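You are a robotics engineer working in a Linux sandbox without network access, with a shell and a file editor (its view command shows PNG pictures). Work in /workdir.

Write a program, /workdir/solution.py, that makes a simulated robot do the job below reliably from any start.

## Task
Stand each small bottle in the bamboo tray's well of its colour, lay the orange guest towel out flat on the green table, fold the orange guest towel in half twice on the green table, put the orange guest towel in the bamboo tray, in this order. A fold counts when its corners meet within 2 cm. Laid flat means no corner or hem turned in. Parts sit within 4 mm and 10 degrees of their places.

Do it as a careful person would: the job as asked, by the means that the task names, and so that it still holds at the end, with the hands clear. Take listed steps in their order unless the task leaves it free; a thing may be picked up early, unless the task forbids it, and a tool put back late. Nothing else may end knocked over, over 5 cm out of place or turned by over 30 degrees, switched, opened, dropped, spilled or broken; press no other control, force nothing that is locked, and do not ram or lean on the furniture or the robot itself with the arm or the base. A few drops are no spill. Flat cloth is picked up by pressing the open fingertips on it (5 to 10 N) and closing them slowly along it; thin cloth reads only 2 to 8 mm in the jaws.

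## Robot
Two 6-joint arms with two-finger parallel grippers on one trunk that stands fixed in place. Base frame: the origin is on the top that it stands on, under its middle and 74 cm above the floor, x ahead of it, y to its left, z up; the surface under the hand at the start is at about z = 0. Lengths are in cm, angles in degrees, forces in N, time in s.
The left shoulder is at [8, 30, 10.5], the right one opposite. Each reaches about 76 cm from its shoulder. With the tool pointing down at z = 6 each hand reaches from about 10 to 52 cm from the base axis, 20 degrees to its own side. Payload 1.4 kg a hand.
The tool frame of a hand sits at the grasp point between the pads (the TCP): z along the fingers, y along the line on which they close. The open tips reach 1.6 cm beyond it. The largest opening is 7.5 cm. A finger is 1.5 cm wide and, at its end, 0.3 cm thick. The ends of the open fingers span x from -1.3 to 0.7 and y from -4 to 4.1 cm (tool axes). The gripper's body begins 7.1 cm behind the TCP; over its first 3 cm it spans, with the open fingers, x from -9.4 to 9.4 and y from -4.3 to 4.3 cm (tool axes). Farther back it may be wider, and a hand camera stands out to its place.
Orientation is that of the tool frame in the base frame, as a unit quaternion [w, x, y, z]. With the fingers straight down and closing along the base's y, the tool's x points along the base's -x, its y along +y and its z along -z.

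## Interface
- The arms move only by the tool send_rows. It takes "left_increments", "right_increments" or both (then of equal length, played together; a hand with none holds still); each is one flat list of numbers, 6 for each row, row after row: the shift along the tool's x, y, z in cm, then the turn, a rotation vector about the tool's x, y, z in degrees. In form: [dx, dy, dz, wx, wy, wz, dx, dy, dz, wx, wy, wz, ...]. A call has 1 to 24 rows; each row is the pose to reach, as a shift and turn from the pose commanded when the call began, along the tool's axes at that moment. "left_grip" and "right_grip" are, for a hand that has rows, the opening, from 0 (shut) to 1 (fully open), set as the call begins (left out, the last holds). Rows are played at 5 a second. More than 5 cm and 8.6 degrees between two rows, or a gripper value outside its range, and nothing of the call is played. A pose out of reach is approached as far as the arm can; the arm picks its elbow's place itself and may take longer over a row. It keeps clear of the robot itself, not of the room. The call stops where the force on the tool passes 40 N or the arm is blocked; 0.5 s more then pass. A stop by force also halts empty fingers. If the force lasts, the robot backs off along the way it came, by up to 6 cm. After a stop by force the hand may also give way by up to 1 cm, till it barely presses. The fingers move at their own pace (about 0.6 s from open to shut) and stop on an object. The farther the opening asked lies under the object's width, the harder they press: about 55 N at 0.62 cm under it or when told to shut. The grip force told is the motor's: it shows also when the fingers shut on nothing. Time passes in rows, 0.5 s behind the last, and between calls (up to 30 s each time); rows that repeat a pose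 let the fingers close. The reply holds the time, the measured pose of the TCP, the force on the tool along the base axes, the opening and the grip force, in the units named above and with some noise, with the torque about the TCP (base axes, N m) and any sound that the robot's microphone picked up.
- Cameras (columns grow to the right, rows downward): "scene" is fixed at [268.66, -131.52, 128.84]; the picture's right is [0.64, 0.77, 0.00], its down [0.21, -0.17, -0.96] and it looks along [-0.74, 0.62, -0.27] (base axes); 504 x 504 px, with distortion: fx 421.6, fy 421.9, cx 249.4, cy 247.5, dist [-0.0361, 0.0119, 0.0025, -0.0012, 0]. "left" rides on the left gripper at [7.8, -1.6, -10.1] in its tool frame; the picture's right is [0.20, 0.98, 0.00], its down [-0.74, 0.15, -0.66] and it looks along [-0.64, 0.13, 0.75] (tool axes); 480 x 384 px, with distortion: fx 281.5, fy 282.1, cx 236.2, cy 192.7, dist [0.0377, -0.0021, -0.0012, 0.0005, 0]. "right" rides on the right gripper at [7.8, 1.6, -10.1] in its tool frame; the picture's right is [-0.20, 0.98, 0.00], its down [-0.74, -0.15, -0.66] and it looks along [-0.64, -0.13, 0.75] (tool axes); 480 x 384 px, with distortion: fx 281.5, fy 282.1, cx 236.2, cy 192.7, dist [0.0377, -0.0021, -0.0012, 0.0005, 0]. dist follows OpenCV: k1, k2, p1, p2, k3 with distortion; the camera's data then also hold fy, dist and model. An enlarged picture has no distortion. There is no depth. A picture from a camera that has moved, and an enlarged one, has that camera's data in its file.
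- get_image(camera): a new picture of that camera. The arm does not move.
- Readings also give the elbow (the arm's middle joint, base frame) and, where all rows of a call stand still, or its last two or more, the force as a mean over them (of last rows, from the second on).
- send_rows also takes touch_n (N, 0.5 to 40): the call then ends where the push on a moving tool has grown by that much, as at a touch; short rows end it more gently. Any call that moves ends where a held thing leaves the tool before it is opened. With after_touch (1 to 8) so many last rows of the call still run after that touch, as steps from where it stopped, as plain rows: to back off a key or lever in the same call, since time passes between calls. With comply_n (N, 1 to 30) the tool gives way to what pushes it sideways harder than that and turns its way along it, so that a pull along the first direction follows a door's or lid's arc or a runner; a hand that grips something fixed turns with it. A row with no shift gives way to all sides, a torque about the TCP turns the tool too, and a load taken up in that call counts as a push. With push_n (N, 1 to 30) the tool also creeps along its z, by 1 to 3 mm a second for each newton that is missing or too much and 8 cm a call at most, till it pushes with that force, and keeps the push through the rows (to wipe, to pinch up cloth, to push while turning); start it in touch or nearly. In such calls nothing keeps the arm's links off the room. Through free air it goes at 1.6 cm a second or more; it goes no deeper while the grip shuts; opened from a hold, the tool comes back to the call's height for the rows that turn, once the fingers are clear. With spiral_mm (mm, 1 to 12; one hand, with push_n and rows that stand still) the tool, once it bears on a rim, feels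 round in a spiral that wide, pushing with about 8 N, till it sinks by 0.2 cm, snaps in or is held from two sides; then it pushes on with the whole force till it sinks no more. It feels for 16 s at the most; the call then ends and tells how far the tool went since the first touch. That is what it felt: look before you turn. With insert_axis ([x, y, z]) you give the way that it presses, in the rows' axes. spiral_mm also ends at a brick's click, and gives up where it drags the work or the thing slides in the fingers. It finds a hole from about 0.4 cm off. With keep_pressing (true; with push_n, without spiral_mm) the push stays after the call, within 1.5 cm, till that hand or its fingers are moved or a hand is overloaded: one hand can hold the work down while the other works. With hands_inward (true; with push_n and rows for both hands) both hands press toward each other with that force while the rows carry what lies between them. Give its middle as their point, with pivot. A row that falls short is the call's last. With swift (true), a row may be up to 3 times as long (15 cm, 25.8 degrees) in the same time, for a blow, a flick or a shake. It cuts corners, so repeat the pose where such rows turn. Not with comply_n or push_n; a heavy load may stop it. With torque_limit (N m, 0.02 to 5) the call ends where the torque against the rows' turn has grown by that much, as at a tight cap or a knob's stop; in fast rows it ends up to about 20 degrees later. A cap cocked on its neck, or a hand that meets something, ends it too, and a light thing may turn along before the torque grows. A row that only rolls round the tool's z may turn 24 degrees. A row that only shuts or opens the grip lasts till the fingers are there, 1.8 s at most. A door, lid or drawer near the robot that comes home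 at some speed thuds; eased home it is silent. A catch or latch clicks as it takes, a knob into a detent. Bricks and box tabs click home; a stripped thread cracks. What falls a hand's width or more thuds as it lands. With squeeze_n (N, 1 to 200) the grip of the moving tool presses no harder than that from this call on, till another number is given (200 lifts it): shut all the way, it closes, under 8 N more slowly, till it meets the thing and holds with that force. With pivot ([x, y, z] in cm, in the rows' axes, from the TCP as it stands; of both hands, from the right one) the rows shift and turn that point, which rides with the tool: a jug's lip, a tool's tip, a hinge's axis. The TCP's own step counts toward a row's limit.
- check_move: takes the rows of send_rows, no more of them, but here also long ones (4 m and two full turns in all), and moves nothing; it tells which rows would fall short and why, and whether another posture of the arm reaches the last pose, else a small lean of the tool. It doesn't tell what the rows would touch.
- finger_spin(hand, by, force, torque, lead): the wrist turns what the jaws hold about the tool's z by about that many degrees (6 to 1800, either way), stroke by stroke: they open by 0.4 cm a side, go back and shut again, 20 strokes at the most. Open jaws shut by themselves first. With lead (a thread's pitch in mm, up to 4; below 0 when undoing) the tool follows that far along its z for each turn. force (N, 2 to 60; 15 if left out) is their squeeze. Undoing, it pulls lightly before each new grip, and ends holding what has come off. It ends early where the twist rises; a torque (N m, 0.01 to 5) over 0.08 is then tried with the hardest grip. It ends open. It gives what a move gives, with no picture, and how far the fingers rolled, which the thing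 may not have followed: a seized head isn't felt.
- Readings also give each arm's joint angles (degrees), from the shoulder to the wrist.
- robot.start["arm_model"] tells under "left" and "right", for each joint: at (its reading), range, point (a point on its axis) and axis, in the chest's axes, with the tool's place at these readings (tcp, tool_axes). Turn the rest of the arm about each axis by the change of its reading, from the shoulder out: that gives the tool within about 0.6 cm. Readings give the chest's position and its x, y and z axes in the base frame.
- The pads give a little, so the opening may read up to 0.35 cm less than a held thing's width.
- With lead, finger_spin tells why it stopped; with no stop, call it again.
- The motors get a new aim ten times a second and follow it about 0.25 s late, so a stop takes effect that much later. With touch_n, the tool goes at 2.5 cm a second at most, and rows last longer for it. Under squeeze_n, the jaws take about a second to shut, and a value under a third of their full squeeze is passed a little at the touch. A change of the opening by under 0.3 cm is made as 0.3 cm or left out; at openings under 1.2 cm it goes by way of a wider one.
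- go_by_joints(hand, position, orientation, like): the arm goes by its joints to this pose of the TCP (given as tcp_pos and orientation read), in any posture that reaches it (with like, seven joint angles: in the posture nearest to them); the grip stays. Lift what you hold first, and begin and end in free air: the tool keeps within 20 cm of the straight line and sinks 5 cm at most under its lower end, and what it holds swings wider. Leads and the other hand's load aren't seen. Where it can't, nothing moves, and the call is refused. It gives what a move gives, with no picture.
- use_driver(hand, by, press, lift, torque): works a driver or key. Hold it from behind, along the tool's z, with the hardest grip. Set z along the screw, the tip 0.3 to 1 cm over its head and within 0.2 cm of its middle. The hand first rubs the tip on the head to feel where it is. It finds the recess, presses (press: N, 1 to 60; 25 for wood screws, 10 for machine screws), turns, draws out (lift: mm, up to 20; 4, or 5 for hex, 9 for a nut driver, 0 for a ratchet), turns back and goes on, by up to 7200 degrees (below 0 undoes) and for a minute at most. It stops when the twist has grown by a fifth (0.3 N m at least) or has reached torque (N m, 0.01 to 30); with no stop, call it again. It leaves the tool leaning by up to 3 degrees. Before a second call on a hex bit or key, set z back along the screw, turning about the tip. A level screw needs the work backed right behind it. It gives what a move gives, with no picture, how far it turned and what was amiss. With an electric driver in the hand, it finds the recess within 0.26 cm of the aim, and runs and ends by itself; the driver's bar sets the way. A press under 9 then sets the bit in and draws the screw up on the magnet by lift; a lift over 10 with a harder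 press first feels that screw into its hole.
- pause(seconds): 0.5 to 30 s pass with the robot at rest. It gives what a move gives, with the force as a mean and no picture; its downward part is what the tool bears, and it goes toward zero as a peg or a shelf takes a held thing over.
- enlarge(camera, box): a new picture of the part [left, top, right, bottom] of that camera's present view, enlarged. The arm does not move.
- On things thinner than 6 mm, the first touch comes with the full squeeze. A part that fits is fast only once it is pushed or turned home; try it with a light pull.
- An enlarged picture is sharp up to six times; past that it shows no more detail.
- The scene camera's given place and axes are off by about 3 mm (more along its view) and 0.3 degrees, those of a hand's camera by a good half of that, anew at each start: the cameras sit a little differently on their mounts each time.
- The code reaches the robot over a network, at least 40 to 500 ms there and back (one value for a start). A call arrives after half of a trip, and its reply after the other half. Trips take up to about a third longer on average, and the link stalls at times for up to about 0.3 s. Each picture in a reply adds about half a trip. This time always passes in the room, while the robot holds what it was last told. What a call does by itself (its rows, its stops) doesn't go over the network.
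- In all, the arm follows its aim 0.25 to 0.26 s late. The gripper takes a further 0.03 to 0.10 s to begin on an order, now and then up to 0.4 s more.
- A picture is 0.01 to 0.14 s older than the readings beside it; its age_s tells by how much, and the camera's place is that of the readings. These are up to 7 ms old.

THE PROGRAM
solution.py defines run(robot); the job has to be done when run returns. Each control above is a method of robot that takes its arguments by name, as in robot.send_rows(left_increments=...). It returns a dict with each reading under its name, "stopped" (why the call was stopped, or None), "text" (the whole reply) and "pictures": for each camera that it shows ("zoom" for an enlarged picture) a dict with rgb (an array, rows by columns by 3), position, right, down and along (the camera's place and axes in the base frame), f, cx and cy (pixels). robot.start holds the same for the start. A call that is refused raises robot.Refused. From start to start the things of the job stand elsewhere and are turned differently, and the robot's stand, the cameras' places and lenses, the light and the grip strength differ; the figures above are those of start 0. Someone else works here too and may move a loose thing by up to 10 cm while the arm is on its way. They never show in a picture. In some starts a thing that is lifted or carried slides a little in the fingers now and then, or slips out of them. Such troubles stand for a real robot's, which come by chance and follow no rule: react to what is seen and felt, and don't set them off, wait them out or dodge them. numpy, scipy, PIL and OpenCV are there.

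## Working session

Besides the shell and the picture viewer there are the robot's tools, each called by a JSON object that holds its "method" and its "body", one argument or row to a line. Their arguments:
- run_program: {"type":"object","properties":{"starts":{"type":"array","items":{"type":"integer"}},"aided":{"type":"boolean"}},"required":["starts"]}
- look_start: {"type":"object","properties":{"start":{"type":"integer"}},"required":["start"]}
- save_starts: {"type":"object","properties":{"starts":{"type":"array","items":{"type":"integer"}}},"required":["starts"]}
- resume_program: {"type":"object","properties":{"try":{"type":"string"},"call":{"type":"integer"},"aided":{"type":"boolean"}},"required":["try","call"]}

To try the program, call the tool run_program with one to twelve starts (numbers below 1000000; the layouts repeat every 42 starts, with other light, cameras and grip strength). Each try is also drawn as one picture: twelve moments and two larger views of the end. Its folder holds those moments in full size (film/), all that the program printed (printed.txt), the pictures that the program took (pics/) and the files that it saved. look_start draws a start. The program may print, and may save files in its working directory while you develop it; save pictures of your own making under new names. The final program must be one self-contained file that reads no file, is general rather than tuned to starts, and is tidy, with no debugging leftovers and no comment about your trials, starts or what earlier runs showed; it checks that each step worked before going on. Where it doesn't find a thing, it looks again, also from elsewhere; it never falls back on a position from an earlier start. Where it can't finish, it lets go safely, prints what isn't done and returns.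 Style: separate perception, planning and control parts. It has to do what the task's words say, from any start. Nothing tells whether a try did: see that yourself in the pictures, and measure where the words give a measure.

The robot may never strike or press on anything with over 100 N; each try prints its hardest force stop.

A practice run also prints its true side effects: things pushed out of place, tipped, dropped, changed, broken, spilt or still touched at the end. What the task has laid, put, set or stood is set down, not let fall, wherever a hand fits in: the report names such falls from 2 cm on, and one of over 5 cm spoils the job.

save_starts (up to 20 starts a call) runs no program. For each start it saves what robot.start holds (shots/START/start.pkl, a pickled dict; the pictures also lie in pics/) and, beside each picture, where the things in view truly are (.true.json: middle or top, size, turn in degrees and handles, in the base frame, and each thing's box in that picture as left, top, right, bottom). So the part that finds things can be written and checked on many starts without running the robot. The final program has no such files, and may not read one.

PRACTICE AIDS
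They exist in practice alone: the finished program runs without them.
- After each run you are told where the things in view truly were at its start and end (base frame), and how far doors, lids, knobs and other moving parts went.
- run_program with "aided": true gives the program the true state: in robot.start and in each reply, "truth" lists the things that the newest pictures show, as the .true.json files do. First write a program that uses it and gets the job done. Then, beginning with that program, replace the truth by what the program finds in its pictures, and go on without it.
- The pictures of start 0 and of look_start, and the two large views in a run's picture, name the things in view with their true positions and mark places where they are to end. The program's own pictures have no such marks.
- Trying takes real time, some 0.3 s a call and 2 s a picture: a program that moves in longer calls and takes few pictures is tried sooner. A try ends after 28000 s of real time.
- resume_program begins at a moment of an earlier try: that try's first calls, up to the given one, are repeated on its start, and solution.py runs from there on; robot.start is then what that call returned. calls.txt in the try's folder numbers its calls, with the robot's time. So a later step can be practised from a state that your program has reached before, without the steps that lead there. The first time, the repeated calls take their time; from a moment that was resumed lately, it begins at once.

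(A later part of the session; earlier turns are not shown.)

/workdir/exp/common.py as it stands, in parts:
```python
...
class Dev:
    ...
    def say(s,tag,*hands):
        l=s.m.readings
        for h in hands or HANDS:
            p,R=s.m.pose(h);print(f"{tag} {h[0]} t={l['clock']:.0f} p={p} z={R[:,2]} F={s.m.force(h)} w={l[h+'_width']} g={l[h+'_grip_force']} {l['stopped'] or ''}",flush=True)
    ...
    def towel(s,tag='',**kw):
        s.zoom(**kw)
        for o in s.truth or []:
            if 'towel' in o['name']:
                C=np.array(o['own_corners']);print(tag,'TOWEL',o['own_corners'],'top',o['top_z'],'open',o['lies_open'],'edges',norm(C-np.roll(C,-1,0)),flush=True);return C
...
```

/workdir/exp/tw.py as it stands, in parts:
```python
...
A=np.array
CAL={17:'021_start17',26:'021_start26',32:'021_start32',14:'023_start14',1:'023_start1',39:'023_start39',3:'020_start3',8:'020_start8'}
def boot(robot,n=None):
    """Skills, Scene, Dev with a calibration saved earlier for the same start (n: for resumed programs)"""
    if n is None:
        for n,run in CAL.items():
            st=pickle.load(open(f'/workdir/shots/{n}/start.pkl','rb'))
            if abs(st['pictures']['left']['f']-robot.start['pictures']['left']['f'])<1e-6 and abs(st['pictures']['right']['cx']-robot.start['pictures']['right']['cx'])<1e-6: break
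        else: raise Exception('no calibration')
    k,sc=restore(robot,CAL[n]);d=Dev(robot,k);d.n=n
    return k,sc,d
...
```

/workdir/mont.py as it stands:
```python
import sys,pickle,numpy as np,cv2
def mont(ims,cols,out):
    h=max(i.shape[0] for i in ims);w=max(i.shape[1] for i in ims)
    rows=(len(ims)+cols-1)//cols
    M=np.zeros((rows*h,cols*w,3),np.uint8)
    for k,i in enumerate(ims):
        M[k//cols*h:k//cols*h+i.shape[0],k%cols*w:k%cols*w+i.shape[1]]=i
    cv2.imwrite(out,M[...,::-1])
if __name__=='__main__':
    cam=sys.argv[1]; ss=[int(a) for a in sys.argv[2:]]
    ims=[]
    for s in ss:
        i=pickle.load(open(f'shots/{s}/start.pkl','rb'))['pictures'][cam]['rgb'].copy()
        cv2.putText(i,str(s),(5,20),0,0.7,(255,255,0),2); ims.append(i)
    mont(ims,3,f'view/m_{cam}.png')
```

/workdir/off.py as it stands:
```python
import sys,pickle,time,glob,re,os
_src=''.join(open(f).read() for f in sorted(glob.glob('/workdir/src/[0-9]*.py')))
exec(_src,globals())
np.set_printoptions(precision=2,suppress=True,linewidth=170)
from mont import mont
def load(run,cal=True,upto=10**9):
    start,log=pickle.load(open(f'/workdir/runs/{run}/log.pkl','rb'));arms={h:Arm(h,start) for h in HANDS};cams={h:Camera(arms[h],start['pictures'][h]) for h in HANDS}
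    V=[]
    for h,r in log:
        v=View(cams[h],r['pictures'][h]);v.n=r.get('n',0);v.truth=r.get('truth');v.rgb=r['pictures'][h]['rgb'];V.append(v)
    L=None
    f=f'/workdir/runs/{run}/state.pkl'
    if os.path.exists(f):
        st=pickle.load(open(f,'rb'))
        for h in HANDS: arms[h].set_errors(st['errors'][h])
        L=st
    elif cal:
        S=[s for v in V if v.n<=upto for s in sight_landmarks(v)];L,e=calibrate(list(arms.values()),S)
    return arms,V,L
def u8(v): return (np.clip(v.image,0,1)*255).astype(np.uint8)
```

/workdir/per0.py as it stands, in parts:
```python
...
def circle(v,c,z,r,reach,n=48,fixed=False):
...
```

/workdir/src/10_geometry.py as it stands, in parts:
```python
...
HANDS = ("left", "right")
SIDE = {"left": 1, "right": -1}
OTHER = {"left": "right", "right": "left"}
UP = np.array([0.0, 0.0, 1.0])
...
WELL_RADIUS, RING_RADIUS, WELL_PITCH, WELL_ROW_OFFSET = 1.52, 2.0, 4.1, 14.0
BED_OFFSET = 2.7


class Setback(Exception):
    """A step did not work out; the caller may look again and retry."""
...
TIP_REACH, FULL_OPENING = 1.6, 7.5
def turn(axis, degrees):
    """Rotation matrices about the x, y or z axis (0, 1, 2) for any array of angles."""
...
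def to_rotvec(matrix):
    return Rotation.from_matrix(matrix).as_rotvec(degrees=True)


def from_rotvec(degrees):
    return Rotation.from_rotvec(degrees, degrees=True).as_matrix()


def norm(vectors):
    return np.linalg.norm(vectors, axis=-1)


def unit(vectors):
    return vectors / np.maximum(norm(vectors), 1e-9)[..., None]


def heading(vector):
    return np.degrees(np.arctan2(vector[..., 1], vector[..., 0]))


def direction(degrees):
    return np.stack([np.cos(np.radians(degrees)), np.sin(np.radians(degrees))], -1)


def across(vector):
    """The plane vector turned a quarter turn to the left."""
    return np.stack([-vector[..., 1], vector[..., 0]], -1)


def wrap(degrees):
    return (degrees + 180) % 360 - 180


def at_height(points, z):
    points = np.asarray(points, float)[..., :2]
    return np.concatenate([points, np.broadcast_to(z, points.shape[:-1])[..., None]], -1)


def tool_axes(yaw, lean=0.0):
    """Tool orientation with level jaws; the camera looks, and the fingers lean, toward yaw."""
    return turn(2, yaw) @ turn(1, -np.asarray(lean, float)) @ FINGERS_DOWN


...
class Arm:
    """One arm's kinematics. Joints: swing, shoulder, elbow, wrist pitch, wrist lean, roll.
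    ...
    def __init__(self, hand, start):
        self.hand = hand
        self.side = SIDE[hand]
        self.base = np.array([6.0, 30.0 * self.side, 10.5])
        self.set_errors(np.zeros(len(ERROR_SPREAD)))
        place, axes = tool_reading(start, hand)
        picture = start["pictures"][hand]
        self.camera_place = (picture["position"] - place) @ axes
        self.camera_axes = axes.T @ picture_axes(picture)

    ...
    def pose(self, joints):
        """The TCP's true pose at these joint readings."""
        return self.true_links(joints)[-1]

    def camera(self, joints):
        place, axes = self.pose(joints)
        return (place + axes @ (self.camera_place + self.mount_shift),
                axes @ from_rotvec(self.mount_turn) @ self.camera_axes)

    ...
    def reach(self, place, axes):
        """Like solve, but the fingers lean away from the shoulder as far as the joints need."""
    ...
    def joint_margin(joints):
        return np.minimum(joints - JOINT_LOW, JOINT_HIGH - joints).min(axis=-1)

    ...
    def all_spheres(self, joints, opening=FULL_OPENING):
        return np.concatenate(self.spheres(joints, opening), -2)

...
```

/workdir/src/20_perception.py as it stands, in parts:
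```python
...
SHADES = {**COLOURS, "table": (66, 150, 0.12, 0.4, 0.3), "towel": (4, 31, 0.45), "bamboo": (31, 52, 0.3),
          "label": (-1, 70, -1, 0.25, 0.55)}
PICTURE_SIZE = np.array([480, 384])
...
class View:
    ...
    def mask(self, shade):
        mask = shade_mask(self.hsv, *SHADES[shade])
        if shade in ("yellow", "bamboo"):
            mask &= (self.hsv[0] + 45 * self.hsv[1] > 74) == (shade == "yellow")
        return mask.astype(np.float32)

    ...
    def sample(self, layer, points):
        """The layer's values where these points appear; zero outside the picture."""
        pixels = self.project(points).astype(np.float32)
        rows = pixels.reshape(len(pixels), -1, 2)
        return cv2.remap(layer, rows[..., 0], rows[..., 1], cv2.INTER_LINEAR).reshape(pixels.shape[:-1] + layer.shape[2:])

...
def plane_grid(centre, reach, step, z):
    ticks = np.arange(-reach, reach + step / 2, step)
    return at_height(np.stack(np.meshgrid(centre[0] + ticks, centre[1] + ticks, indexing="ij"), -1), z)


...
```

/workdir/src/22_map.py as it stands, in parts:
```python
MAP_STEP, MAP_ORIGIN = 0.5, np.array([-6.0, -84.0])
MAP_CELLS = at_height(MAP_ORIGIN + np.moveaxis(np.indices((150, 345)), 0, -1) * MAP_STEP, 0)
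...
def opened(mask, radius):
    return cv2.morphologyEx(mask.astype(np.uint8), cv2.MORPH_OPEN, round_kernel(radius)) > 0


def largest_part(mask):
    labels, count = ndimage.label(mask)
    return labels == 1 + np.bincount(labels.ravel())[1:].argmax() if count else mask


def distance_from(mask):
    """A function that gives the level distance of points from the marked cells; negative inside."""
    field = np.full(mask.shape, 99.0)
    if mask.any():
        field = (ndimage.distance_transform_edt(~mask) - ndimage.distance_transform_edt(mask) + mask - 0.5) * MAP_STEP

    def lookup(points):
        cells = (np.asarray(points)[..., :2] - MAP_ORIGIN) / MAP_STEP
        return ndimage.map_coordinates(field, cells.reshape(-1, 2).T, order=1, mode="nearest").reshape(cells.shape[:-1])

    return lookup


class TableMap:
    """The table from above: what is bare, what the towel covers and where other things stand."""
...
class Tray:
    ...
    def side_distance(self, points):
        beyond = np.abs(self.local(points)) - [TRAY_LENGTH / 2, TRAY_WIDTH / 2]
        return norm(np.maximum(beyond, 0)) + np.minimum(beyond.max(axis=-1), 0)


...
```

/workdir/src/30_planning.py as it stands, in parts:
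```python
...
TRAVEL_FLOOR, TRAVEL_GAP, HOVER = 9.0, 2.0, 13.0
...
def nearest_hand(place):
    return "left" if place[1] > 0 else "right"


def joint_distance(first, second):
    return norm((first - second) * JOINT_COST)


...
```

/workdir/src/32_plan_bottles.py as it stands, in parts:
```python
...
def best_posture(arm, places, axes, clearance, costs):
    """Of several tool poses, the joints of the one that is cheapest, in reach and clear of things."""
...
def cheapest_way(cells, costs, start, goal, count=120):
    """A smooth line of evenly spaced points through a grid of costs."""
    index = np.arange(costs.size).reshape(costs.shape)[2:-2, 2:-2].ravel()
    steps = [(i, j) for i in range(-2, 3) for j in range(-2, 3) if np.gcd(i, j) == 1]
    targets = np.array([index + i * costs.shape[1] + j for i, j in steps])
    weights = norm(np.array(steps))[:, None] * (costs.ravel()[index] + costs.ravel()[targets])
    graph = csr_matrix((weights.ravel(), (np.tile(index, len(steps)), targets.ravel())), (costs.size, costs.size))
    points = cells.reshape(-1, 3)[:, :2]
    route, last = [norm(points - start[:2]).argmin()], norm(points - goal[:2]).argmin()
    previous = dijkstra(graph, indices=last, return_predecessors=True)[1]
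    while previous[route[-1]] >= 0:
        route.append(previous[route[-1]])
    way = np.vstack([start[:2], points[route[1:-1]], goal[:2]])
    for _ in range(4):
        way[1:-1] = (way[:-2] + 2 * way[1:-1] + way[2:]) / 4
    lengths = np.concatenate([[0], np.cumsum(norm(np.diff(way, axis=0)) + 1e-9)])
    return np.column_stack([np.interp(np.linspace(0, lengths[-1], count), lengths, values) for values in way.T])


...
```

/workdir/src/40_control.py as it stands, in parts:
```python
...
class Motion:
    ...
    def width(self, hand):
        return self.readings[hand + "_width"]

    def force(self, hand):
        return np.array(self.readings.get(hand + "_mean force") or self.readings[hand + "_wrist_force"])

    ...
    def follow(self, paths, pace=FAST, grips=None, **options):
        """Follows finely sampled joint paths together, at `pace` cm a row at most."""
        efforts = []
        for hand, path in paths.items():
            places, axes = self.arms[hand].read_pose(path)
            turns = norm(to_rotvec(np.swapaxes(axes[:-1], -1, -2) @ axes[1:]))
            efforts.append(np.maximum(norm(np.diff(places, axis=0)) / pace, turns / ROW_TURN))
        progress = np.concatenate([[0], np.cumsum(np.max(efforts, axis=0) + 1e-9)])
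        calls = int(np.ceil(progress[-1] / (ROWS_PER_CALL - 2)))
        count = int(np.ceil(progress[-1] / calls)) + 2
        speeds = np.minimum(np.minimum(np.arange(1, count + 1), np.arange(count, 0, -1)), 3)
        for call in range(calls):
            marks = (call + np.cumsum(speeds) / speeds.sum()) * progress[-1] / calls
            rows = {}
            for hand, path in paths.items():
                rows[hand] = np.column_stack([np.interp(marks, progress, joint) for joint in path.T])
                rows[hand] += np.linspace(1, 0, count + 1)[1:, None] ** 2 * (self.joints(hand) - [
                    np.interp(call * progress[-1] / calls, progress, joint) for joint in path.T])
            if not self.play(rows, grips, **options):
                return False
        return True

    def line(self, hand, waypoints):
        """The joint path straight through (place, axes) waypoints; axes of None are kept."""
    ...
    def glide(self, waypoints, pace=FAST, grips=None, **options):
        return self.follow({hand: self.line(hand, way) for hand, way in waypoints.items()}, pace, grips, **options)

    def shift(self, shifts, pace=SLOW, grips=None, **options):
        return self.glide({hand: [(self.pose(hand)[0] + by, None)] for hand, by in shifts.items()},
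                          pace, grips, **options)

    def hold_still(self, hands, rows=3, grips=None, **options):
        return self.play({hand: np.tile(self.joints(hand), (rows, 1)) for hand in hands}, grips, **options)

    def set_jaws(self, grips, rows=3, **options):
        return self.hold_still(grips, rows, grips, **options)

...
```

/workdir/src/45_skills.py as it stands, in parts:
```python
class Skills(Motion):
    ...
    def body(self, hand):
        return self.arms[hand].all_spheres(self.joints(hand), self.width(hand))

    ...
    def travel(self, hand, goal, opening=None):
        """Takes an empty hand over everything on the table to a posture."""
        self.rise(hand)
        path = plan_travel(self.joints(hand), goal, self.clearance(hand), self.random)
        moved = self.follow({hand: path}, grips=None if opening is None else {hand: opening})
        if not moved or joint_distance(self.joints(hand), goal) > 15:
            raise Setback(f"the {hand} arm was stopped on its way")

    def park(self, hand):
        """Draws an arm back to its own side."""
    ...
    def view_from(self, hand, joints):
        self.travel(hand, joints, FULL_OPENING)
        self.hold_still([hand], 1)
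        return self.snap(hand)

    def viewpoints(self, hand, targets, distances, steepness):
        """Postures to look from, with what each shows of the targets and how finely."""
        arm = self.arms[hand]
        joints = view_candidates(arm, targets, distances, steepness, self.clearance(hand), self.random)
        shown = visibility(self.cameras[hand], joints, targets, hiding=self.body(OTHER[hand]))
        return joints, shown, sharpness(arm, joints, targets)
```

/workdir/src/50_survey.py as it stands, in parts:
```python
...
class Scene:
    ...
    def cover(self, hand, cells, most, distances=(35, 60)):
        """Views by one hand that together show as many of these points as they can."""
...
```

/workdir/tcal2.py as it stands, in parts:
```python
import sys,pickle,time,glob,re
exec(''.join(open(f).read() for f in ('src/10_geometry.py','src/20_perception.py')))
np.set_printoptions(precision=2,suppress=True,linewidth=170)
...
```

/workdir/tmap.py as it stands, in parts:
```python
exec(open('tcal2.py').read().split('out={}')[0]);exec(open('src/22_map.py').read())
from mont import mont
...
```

View /workdir/view/m.png

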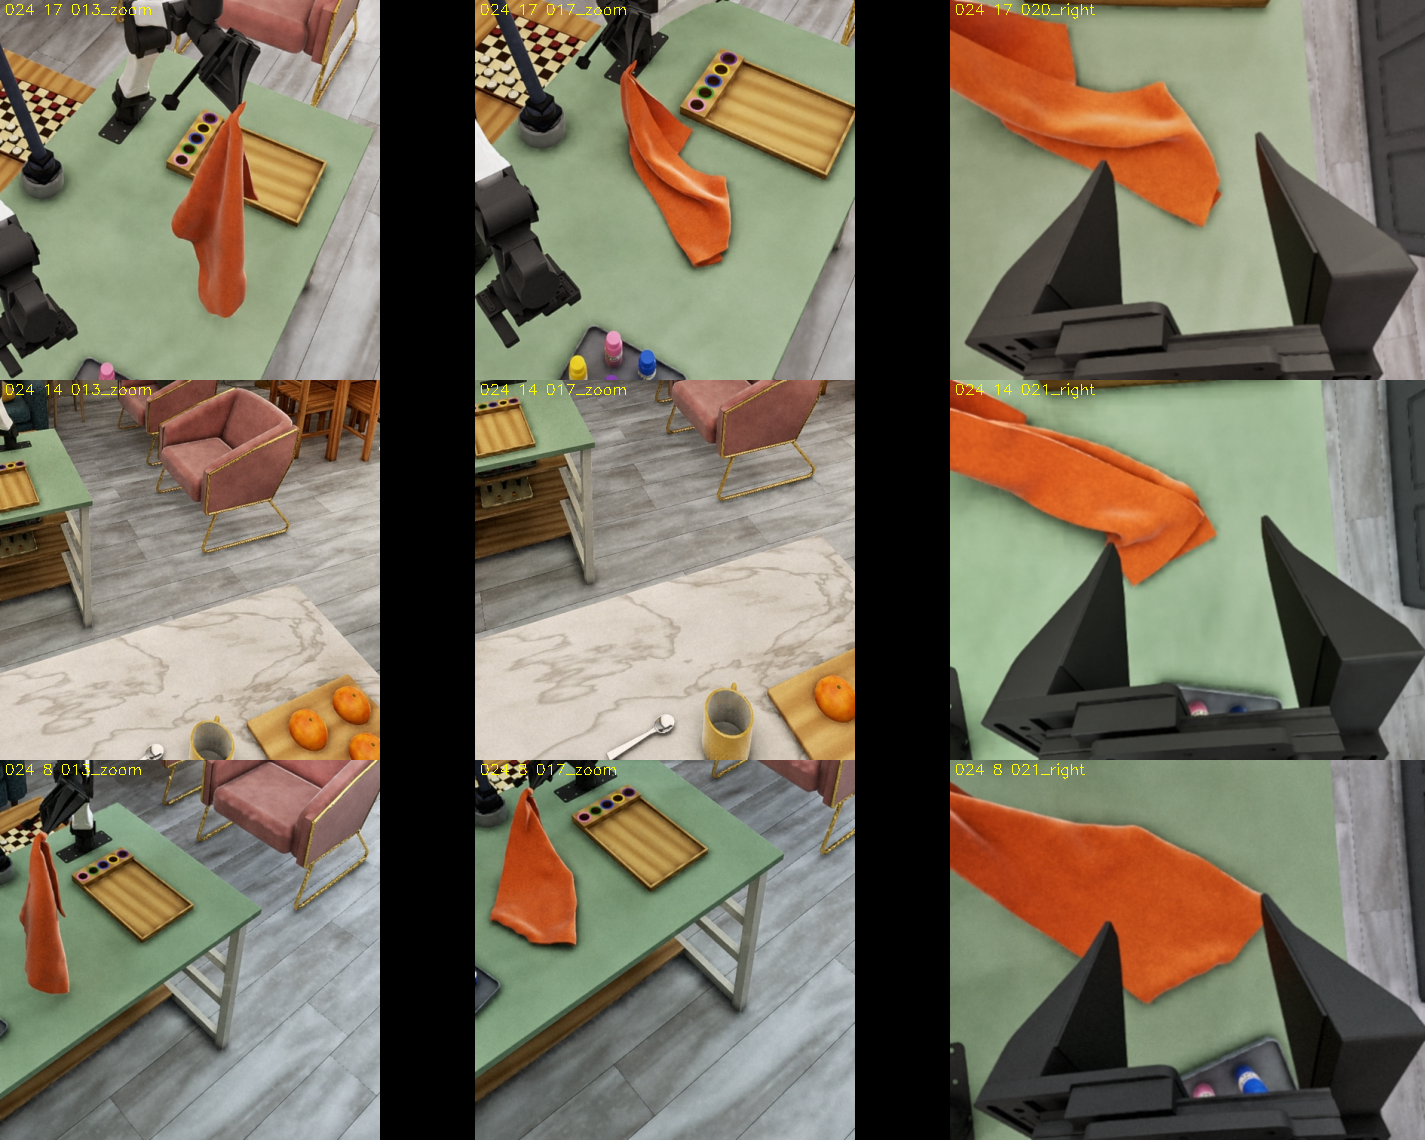

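```bash
cd /workdir && cat > t13.py <<'E'
from off import *
ims=[]
for n,run in {17:'021_start17',26:'021_start26',32:'021_start32',14:'023_start14',1:'023_start1',39:'023_start39',3:'020_start3',8:'020_start8'}.items():
    arms,V,L=load(run);T=TableMap(V[:10])
    st=pickle.load(open(f'shots/{n}/start.pkl','rb'));print(n,st['pictures']['scene']['rgb'].shape,st['pictures']['scene']['cx'],st['pictures']['scene']['position'])
    im=np.zeros(MAP_CELLS.shape,np.uint8);im[T.inside(MAP_CELLS)>0]=(90,90,90);im[T.room(MAP_CELLS)>0]=(120,180,120);im[T.towel]=(255,100,0)
    im=im[::-1,::-1].copy();cv2.putText(im,str(n),(4,14),0,.5,(255,255,0),1);ims.append(cv2.resize(im,None,fx=1.3,fy=1.3))
mont(ims,3,'view/m.png')
E
python3 t13.py
```

```text
17 (504, 504, 3) 249.4 [ 73.3  -85.39 137.73]
26 (504, 504, 3) 249.4 [  69.05 -101.33  114.05]
32 (504, 504, 3) 249.4 [147.34 -80.42  94.87]
14 (504, 504, 3) 249.4 [228.73   6.14 121.53]
1 (504, 504, 3) 249.4 [141.72 -66.63 120.81]
39 (504, 504, 3) 249.4 [128.59 -40.73 143.71]
3 (504, 504, 3) 249.4 [287.06 120.24 117.24]
8 (504, 504, 3) 249.4 [139.93 -62.67 137.52]
```

View /workdir/view/m.png

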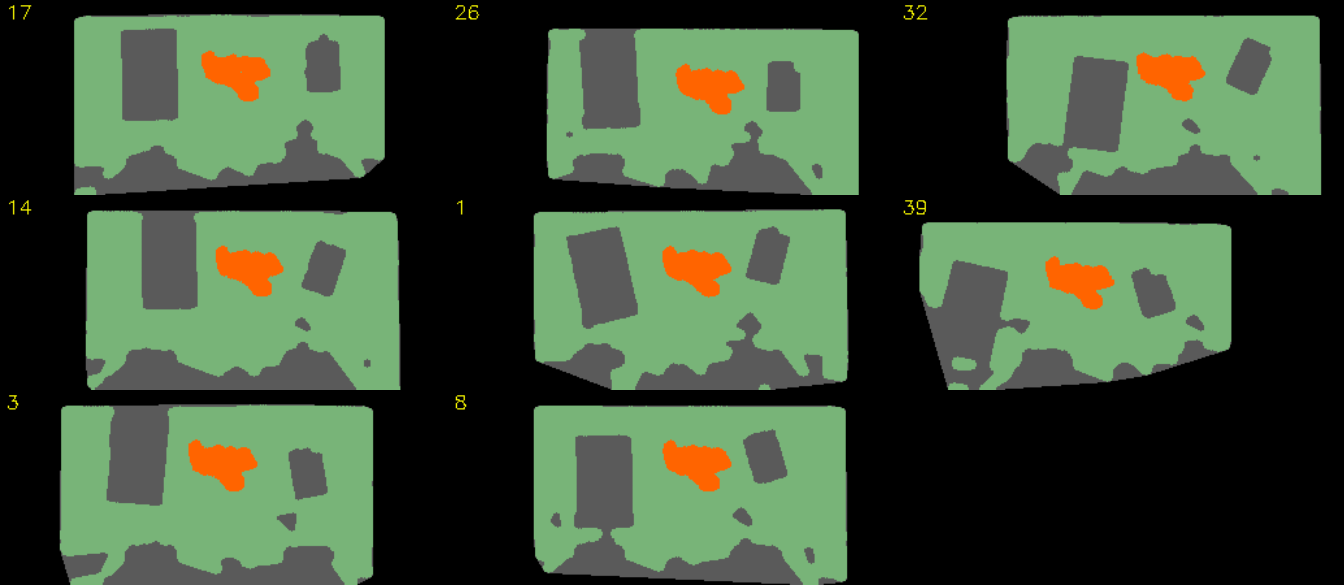

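```bash
cd /workdir && grep -l wide runs/*/printed.txt; grep -h "wide\|^up" $(grep -l wide runs/*/printed.txt) | cut -c1-170; sed -i "s/if abs(st\['pictures'\]\['left'\]\['f'\].*: break/if norm(A(st['pictures']['scene']['position'])-robot.start['pictures']['scene']['position'])<0.01: break/" exp/tw.py; grep -n break exp/tw.py; cat runs/024_start3/calls.txt | cut -c1-200 | head -20
```

```text
runs/017_start1/printed.txt
up l t=78 p=[43.78 15.4   9.52] z=[ 0.01  0.03 -1.  ] F=[-0.3  0.5 -0.6] w=0.37 g=51.5 stopped in row 4 (right hand): the held thing left the tool; the commanded pose is 
up r t=78 p=[26.54 11.79  6.74] z=[-0.01  0.01 -1.  ] F=[ 0.   0.3 -0.5] w=0.0 g=39.5 stopped in row 4 (right hand): the held thing left the tool; the commanded pose is n
up TOWEL [[31.8, -27.4, 0.3], [23.9, 14.5, 0.5], [46.1, 14.2, 7.5], [41.6, -18.4, 0.3]] top 8.9 open 0.75 edges [42.64 23.28 33.69 13.31]
wide l t=81 p=[43.73 15.88  9.4 ] z=[ 0.    0.03 -1.  ] F=[ 2.23 -1.39  0.37] w=0.37 g=52.0 
wide r t=81 p=[26.45 11.35  6.72] z=[-0.01  0.01 -1.  ] F=[1.18 2.21 0.59] w=0.0 g=40.0 
wide l t=84 p=[43.69 16.38  9.31] z=[ 0.    0.03 -1.  ] F=[ 2.26 -1.39  0.14] w=0.37 g=51.8 
wide r t=84 p=[26.49 10.89  6.67] z=[-0.01  0.01 -1.  ] F=[1.04 2.14 0.67] w=0.0 g=39.8 
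wide l t=86 p=[43.76 16.85  9.39] z=[ 0.    0.03 -1.  ] F=[ 1.04 -0.91 -0.26] w=0.37 g=51.8 
wide r t=86 p=[26.5  10.29  6.62] z=[-0.01  0.   -1.  ] F=[0.85 2.16 0.14] w=0.0 g=40.1 
up TOWEL [[32.3, -26.6, 0.3], [23.9, 14.5, 0.5], [46.0, 15.5, 7.3], [41.8, -17.4, 0.3]] top 8.8 open 0.73 edges [41.95 23.14 33.9  13.22]
10:            if norm(A(st['pictures']['scene']['position'])-robot.start['pictures']['scene']['position'])<0.01: break
1 1.1 s pause
2 3.4 s send_rows
3 3.5 s enlarge
4 5.6 s send_rows
5 7.0 s send_rows
6 8.8 s send_rows
7 11.4 s send_rows
8 17.9 s send_rows
9 22.8 s send_rows
10 22.8 s enlarge
11 26.9 s send_rows
```

```bash
cd /workdir && python3 - <<'E'
def sub(f,a,b):
    s=open(f).read();assert s.count(a)>=1,(f,a);open(f,'w').write(s.replace(a,b))
sub('src/22_map.py','def distance_from(mask):','def distance_from(mask, step=MAP_STEP):')
sub('src/22_map.py','+ mask - 0.5) * MAP_STEP','+ mask - 0.5) * step')
sub('src/22_map.py','- MAP_ORIGIN) / MAP_STEP','- MAP_ORIGIN) / step')
sub('src/20_perception.py','''"label": (-1, 70, -1, 0.25, 0.55)}''','''"label": (-1, 70, -1, 0.25, 0.55), "ground": (60, 170, 0.1, 0.7, 0.12)}''')
sub('src/40_control.py','''        efforts = []
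        for hand, path in paths.items():
''','''        paths = {hand: resampled(path, 6 * len(path)) for hand, path in paths.items()}
        efforts = []
        for hand, path in paths.items():
''')
sub('src/10_geometry.py','''def tool_axes(yaw''','''def resampled(path, count):
    marks = np.linspace(0, len(path) - 1, count)
    return np.column_stack([np.interp(marks, np.arange(len(path)), values) for values in np.transpose(path)])


def evenly_spaced(line, count):
    lengths = np.concatenate([[0], np.cumsum(norm(np.diff(line, axis=0)) + 1e-9)])
    return np.column_stack([np.interp(np.linspace(0, lengths[-1], count), lengths, values) for values in line.T])


def tool_axes(yaw''')
sub('src/32_plan_bottles.py','''    lengths = np.concatenate([[0], np.cumsum(norm(np.diff(way, axis=0)) + 1e-9)])
    return np.column_stack([np.interp(np.linspace(0, lengths[-1], count), lengths, values) for values in way.T])
''','''    return evenly_spaced(way, count)
''')
sub('src/10_geometry.py','''BED_OFFSET = 2.7
''','''BED_OFFSET = 2.7
TOWEL_WIDTH, TOWEL_LENGTH = 29.0, 44.0
''')
E
cat > src/24_outline.py <<'E'


FINE_STEP = 0.2
FINE_CELLS = MAP_ORIGIN + np.moveaxis(np.indices((375, 841)), 0, -1) * FINE_STEP


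@dataclass
class Corner:
    """A corner of the outline: its edges' directions, how far they run straight, and how unlike the cloth's own it is."""
    tip: np.ndarray
    edges: np.ndarray
    runs: np.ndarray
    doubt: float


def fit_line(points):
    """A point on the line, its direction from the first point to the last, and the points' scatter."""
    middle = points.mean(axis=0)
    _, spreads, axes = np.linalg.svd(points - middle, full_matrices=False)
    return middle, axes[0] * np.sign(axes[0] @ (points[-1] - points[0])), spreads[1] / np.sqrt(len(points))


def straight_run(points):
    """How far a line of points stays near its chord."""
    offsets = points - points[0]
    for end in range(len(points) - 1, 0, -2):
        if np.abs(offsets[:end] @ across(unit(offsets[end]))).max() < 0.5 + end * FINE_STEP / 40:
            return norm(offsets[end])
    return 0.0


class Outline:
    """The towel's shape from above: what some view shows as cloth and none as the table or the tray."""

    def __init__(self, views, table, z=0.3):
        self.views = views
        cells = at_height(FINE_CELLS, z)
        cloth = np.max([view.sample(view.mask("towel"), cells) for view in views], axis=0) > 0.5
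        ground = np.max([view.sample(view.mask("ground") + view.mask("bamboo"), cells) for view in views], axis=0) > 0.5
        self.mask = ndimage.binary_fill_holes(largest_part(opened(cloth & ~ground & (table.inside(cells) > -2), 1)))
        self.area = self.mask.sum() * FINE_STEP ** 2
        if self.area < 40:
            raise Setback("the towel is not to be seen")
        self.outside = distance_from(self.mask, FINE_STEP)
        self.from_ground = distance_from(ground, FINE_STEP)
        border = max(cv2.findContours(self.mask.astype(np.uint8), cv2.RETR_EXTERNAL, cv2.CHAIN_APPROX_NONE)[0], key=len)
        border = ndimage.gaussian_filter1d(MAP_ORIGIN + border[:, 0, ::-1] * FINE_STEP, 1.0, axis=0, mode="wrap")
        self.border = evenly_spaced(border, int(norm(np.diff(border, axis=0)).sum() / FINE_STEP))
        self.corners = sorted(self.find_corners(), key=lambda corner: corner.doubt)

    def find_corners(self, span=15):
        before, after = np.roll(self.border, span, axis=0), np.roll(self.border, -span, axis=0)
        pointedness = (unit(before - self.border) * unit(after - self.border)).sum(axis=1)
        peaks = pointedness == ndimage.maximum_filter1d(pointedness, span + 2, mode="wrap")
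        for index in np.flatnonzero(peaks & (pointedness > -0.72) & (self.outside((before + after) / 2) < 0)):
            sides = [self.border[(index + sign * np.arange(260)) % len(self.border)] for sign in (-1, 1)]
            middles, edges, scatters = map(np.array, zip(*(fit_line(side[4:22]) for side in sides)))
            apex = middles[0] + edges[0] * np.linalg.lstsq(edges.T, middles[1] - middles[0], rcond=None)[0][0]
            bluntness = norm(apex - self.border[index])
            unseen = np.mean([self.from_ground(side[:22]) > 0.7 for side in sides])
            doubt = abs(np.degrees(np.arcsin(edges[0] @ edges[1]))) / 12 + max(bluntness - 0.3, 0) / 0.3 + scatters.sum() / 0.15 + 4 * unseen
            yield Corner(apex if bluntness < 0.7 else self.border[index], edges, np.array([straight_run(side) for side in sides]), doubt)
E
cat > src/34_plan_towel.py <<'E'


PINCH_OPENING, PINCH_PUSH = 3.5, 7.0


@dataclass
class Site:
    """A place on the table with a heading."""
    centre: np.ndarray
    yaw: float

    def point(self, ahead, left, z=0.0):
        along = direction(self.yaw)
        return at_height(self.centre + np.multiply.outer(ahead, along) + np.multiply.outer(left, across(along)), z)

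    def local(self, points):
        along = direction(self.yaw)
        return (points[..., :2] - self.centre) @ np.column_stack([along, across(along)])


def plan_site(arms, table):
    """The place for the flat towel, its length pointing away from the robot: bare, and in both hands' reach."""
    centres = np.mgrid[26:42:0.5, -32:32:0.5].reshape(2, -1).T
    rim = evenly_spaced(np.array([[1, 1], [1, -1], [-1, -1], [-1, 1], [1, 1]]) * [TOWEL_LENGTH / 2, TOWEL_WIDTH / 2], 100)
    found = []
    for yaw in range(-30, 31, 3):
        frame = Site(np.zeros(2), yaw)
        room = table.room(centres[:, None] + frame.point(*rim.T)[:, :2]).min(axis=1)
        costs = 6 * np.maximum(1.5 - room, 0) + 1.5 * np.maximum(3.5 - room, 0) + abs(yaw) / 12
        for arm in arms:
            far, near = (centres + frame.point(end * (TOWEL_LENGTH / 2 - 1.5), arm.side * 12)[:2] for end in (1, -1))
            costs += np.maximum(norm(far - arm.base[:2]) - 48, 0) ** 2 / 30 + np.maximum(17 - norm(near - arm.base[:2]), 0)
            costs += np.maximum(15 - norm(near), 0)
        found.append((costs.min(), Site(centres[costs.argmin()], yaw)))
    return min(found, key=lambda entry: entry[0])[1]


def plan_pinch(arm, outline, tip, yaw, yaw_weight, clearance):
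    """The posture, with both fingertips on the cloth, that pinches it nearest to a tip and about at this yaw."""
    spots = plane_grid(tip, 7, 0.2, 0).reshape(-1, 3)[:, :2]
    pads = np.array([[ahead, side * (PINCH_OPENING / 2 + 0.15)] for ahead in (-0.6, 0.6) for side in (-1, 1)])
    options = []
    for turned in range(-180, 180, 10):
        along = direction(yaw + turned)
        margins = -outline.outside(spots[:, None] + pads @ [along, across(along)]).max(axis=1)
        misses = norm(spots - tip[:2]) + 20 * np.maximum(0.55 - margins, 0)
        for lean in range(0, 40, 4):
            options.append([*spots[misses.argmin()] - 0.3 * along, yaw + turned, lean,
                            4 * misses.min() + yaw_weight * abs(turned) + lean / 4])
    options = np.array(options)
    axes = tool_axes(options[:, 2], options[:, 3])
    return best_posture(arm, at_height(options, 0.3) - TIP_REACH * axes[..., 2], axes, clearance, options[:, 4])


def plan_sweep(arm, joints, waypoints):
    """The joint path straight through (place, yaw, lean) waypoints; the hand turns within its roll's range."""
    place, axes = arm.pose(joints)
    twist = joints[5]
    tilt = to_rotvec(turn(2, -heading(place - arm.base)) @ axes @ tool_axes(twist).T)
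    keys = [[*place, twist, *tilt]]
    for goal, yaw, lean in waypoints:
        twist = keys[-1][3] if yaw is None else np.clip(wrap(yaw - heading(goal - arm.base)), -105, 105)
        keys.append([*goal, twist, *(keys[-1][4:] if lean is None else to_rotvec(tool_axes(twist, lean) @ tool_axes(twist).T))])
    keys = resampled(np.array(keys), 24 * len(waypoints) + 1)
    return arm.reach(keys[:, :3], turn(2, heading(keys[:, :3] - arm.base)) @ from_rotvec(keys[:, 4:]) @ tool_axes(keys[:, 3]))
E
cat >> src/50_survey.py <<'E'

    def map_middle(self):
        """Maps the table between the arms anew, with second looks at what has not shown bare."""
        views, cells = [], at_height(np.mgrid[6:64:2, -50:51:2].reshape(2, -1).T, 0)
        cells = cells[(self.table.inside(cells) > -1) | (cells[:, 0] < 30)]
        for most in (3, 2):
            for hand in HANDS:
                views += self.cover(hand, cells[cells[:, 1] * SIDE[hand] * (most - 2.5) > -4], most)
                self.skills.park(hand)
            self.table = TableMap(views)
            cells = cells[(self.table.room(cells) < 0) & (cells[:, 0] < 32) & (self.tray.side_distance(cells) > 0)]
        return views
E
cat > src/60_towel.py <<'E'


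class TowelWork:
    """Spreads the towel, folds it and puts it in the tray."""

    def __init__(self, skills, scene):
        self.skills, self.scene = skills, scene
        self.site = self.outline = None

    def prepare(self):
        views = self.scene.map_middle()
        self.site = plan_site(self.skills.arms.values(), self.scene.table)
        self.outline = Outline(views, self.scene.table)

    def clearance(self, hand, neighbour=None):
        arm, blocks = self.skills.arms[hand], self.scene.blocks()
        neighbour = self.skills.body(OTHER[hand]) if neighbour is None else neighbour
        return lambda joints: arm.clearance(joints, blocks, neighbour, PINCH_OPENING, floor=-1.0)

    def holds(self, hand):
        return 0.12 < self.skills.width(hand) < 2.2

    def look(self, hand=None, targets=None):
        """Takes the towel's outline from steep views that show each point, if they can, twice."""
        skills, hand = self.skills, hand or nearest_hand(self.site.centre)
        if targets is None:
            targets = self.site.point(*np.mgrid[-24:25:6, -16:17:8].reshape(2, -1))
        joints, shown, fineness = skills.viewpoints(hand, targets, (30, 52), 60)
        places = skills.arms[hand].camera(joints)[0]
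        worth = shown * np.sqrt(np.maximum(fineness, 0)) * unit(places[:, None] - targets)[..., 2] ** 2
        views, seen, apart = [], np.zeros(len(targets)), np.ones(len(joints))
        while len(joints) and (len(views) < 2 or len(views) < 4 and shown[:, seen == 0].any()):
            best = (worth @ 0.1 ** seen * apart / np.sum(0.1 ** seen) - joint_distance(joints, skills.joints(hand)) / 2000).argmax()
            views.append(skills.view_from(hand, joints[best]))
            seen, apart = seen + shown[best], np.minimum(apart, 0.3 + norm(places - places[best]) / 25)
        if not views:
            raise Setback("there is no place to look at the towel from")
        self.outline = Outline(views, self.scene.table)
        return self.outline

    def pinch(self, postures):
        """Presses the open fingertips on the cloth, closes them along it and lifts it a little."""
        skills = self.skills
        poses = {hand: skills.arms[hand].pose(joints) for hand, joints in postures.items()}
        for hand in sorted(poses, key=lambda hand: -skills.pose(hand)[0][0]):
            place, axes = poses[hand]
            skills.travel(hand, skills.arms[hand].reach(at_height(place, HOVER), axes), PINCH_OPENING)
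        ways = {hand: [(place - 4 * axes[:, 2], axes), (place - 1.0 * axes[:, 2], axes)] for hand, (place, axes) in poses.items()}
        if not skills.glide(ways, 2.0):
            raise Setback("something is in the way of the towel")
        skills.hold_still(poses, 8, push_n=PINCH_PUSH)
        skills.set_jaws(dict.fromkeys(poses, 0), 6, push_n=PINCH_PUSH)
        skills.shift(dict.fromkeys(poses, 2 * UP), grips=dict.fromkeys(poses, 0))
        if not all(map(self.holds, poses)):
            raise Setback("the pinch did not take the towel")

    def sweep(self, ways, pace=3.0, **options):
        """Moves the hands that hold the towel through (place, yaw, lean) waypoints."""
        skills = self.skills
        paths = {hand: plan_sweep(skills.arms[hand], skills.joints(hand), way) for hand, way in ways.items()}
        for hand, path in paths.items():
            other = OTHER[hand]
            gaps = self.clearance(hand, skills.arms[other].all_spheres(paths[other], PINCH_OPENING) if other in paths else None)(path)
            if Arm.joint_margin(path).min() < 0 or gaps.min() < min(gaps[0] - 0.3, 0):
                print(hand, Arm.joint_margin(path).round(), gaps.round(1))
                raise Setback(f"no clear way for the {hand} hand with the towel")
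        arrived = skills.follow(paths, pace, **options)
        if not all(map(self.holds, ways)):
            raise Setback("the towel has slipped from the fingers")
        return arrived

    def span(self):
        return norm(self.skills.pose("left")[0] - self.skills.pose("right")[0])

    def abreast(self, ahead, span, z, lean=0):
        return {hand: (self.site.point(ahead, SIDE[hand] * span / 2, z), self.site.yaw, lean) for hand in HANDS}

    def sweep_abreast(self, stages, pace=3.0, **options):
        return self.sweep({hand: [self.abreast(*stage)[hand] for stage in stages] for hand in HANDS}, pace, **options)

    def let_go(self, hands):
        skills = self.skills
        skills.set_jaws(dict.fromkeys(hands, PINCH_OPENING + 1), 4)
        skills.glide({hand: [(at_height(skills.pose(hand)[0], HOVER), None)] for hand in hands}, 3.0)

    def trail(self, hand):
        """Hangs the towel from one hand and trails it over the table, so that its farthest corner lies out."""
        side, yaw = SIDE[hand], self.site.yaw
        place = self.skills.pose(hand)[0]
        self.sweep({hand: [(place + 8 * UP, None, None), (self.site.point(17, -7 * side, 54), yaw, 0)]})
        self.skills.hold_still([hand], 3)
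        self.sweep({hand: [(self.site.point(12, -4 * side, 48), yaw, 0), (self.site.point(-19, 15 * side, 14), yaw, 0)]}, 2.5)
E
cat >> exp/tw.py <<'E'
def draw(o,name,marks=(),site=None):
    c=o.border.mean(0);g=plane_grid(c,32,.125,.3)[::-1,::-1]
    best=max(o.views,key=lambda v:v.sample(v.mask('towel'),at_height(FINE_CELLS[o.mask][::50],.3)).sum())
    im=np.ascontiguousarray((np.clip(best.sample(best.image,g),0,1)*255).astype(np.uint8))
    px=lambda p:np.round(np.stack([(c[1]+32-A(p)[...,1])*8,(c[0]+32-A(p)[...,0])*8],-1)).astype(np.int32)
    for p in px(o.border[::3]):
        if 0<=p.min() and p.max()<513: im[p[1],p[0]]=(0,0,255)
    for q in o.corners[:8]:
        cv2.circle(im,tuple(px(q.tip).tolist()),4,(255,255,255),1);cv2.putText(im,f'{q.doubt:.1f} {q.runs[0]:.0f}/{q.runs[1]:.0f}',tuple((px(q.tip)+[5,-4]).tolist()),0,.4,(255,255,255),1)
    for i,p in enumerate(marks): cv2.putText(im,str(i),tuple((px(p)+[-4,4]).tolist()),0,.45,(0,0,0),2)
    if site: cv2.polylines(im,[px(site.point(A([22,22,-22,-22]),A([14.5,-14.5,-14.5,14.5])))],True,(0,255,255),1)
    os.makedirs('pics',exist_ok=True);cv2.imwrite(f'pics/o_{name}.png',im[...,::-1])
def corners(robot):
    for o in robot.truth or []:
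        if 'towel' in o['name']: return A(o['own_corners']),o
    return np.zeros((4,3)),dict(lies_open=0,top_z=0)
def show(robot,W,tag):
    C,o=corners(robot);draw(W.outline,f'{robot.n:03d}_{tag}',C,W.site)
    print(tag,'n',robot.n,'C',C.tolist(),'open',o['lies_open'],'top',o['top_z'],'area',round(W.outline.area),flush=True);return C
def hang_test(k,W,d):
    s=min(W.span(),22)
    W.sweep({h:[(at_height(k.pose(h)[0],max(k.pose(h)[0][2],12)),None,None),W.abreast(18,s,44)[h]] for h in HANDS})
    k.hold_still(HANDS);f0=k.force('left')[1]-k.force('right')[1];out=[(round(W.span(),1),round(f0,1))]
    while s<28:
        s+=1.5;W.sweep_abreast([(18,s,44)],1.0);k.hold_still(HANDS,2);f=k.force('left')[1]-k.force('right')[1];out.append((round(W.span(),1),round(f,1)))
        if f<-12: break
    print('stretch',np.array(out).tolist());return s,f
E
cat > exp/e9.py <<'E'
@guarded
def run(robot):
    k,sc,d=boot(robot);W=TowelWork(k,sc);sc.bottles={}
    W.prepare();print(W.site,sc.table.room(W.site.point(A([22,22,-22,-22,0,0]),A([14.5,-14.5,-14.5,14.5,14.5,-14.5]))))
    pickle.dump(W.site,open('site.pkl','wb')) if 0 else None
    o=W.look(targets=at_height(o_pts(W.outline),0));show(robot,W,'heap')
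    h=nearest_hand(W.site.centre);g=OTHER[h]
    c=o.corners[0];W.pinch({h:plan_pinch(k.arms[h],o,c.tip,0,0.02,W.clearance(h))});d.say('p1',h)
    W.trail(h)
    for it in range(3):
        o=W.look(g);show(robot,W,'trail');P=k.pose(h)[0]
        D=A([norm(at_height(c.tip,0)-P) for c in o.corners]);print([(c.tip.round(1).tolist(),round(c.doubt,1),round(x,1)) for c,x in zip(o.corners[:6],D.tolist())])
        fl=[c for c,x in zip(o.corners,D) if 22<x<28.5 and c.doubt<2.5]
        if fl: c=fl[0];yaw=heading((P[:2]-c.tip)*SIDE[h])-90;w=.1
        else: c=max(o.corners,key=lambda c:norm(c.tip-P[:2])-c.doubt/2);yaw=0;w=.02
        W.pinch({g:plan_pinch(k.arms[g],o,c.tip,yaw,w,W.clearance(g))});d.say('p2',g)
        s,f=hang_test(k,W,d);d.towel('hang',c=(45,W.site.centre[1],22))
        if f<-12: break
        W.sweep_abreast([(18,37,40),(14,37,33),(-10,37,13),(-17,37,12)],2.5);d.towel('diag')
        k.glide({h:[(at_height(k.pose(h)[0],6),None)]});W.let_go([h]);h,g=g,h
    else: return
    s-=3;print('short',robot.n,s)
    W.sweep_abreast([(23,s,43),(19,s,39),(-14,s,6),(-20.5,s,2.6)],2.0);d.towel('laid');W.let_go(HANDS)
    k.park(OTHER[nearest_hand(W.site.centre)]);W.look();show(robot,W,'flat')
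def o_pts(o): return o.border[::25]
E
./build.sh exp/common.py exp/tw.py exp/e9.py
```

```text
(no output)
```

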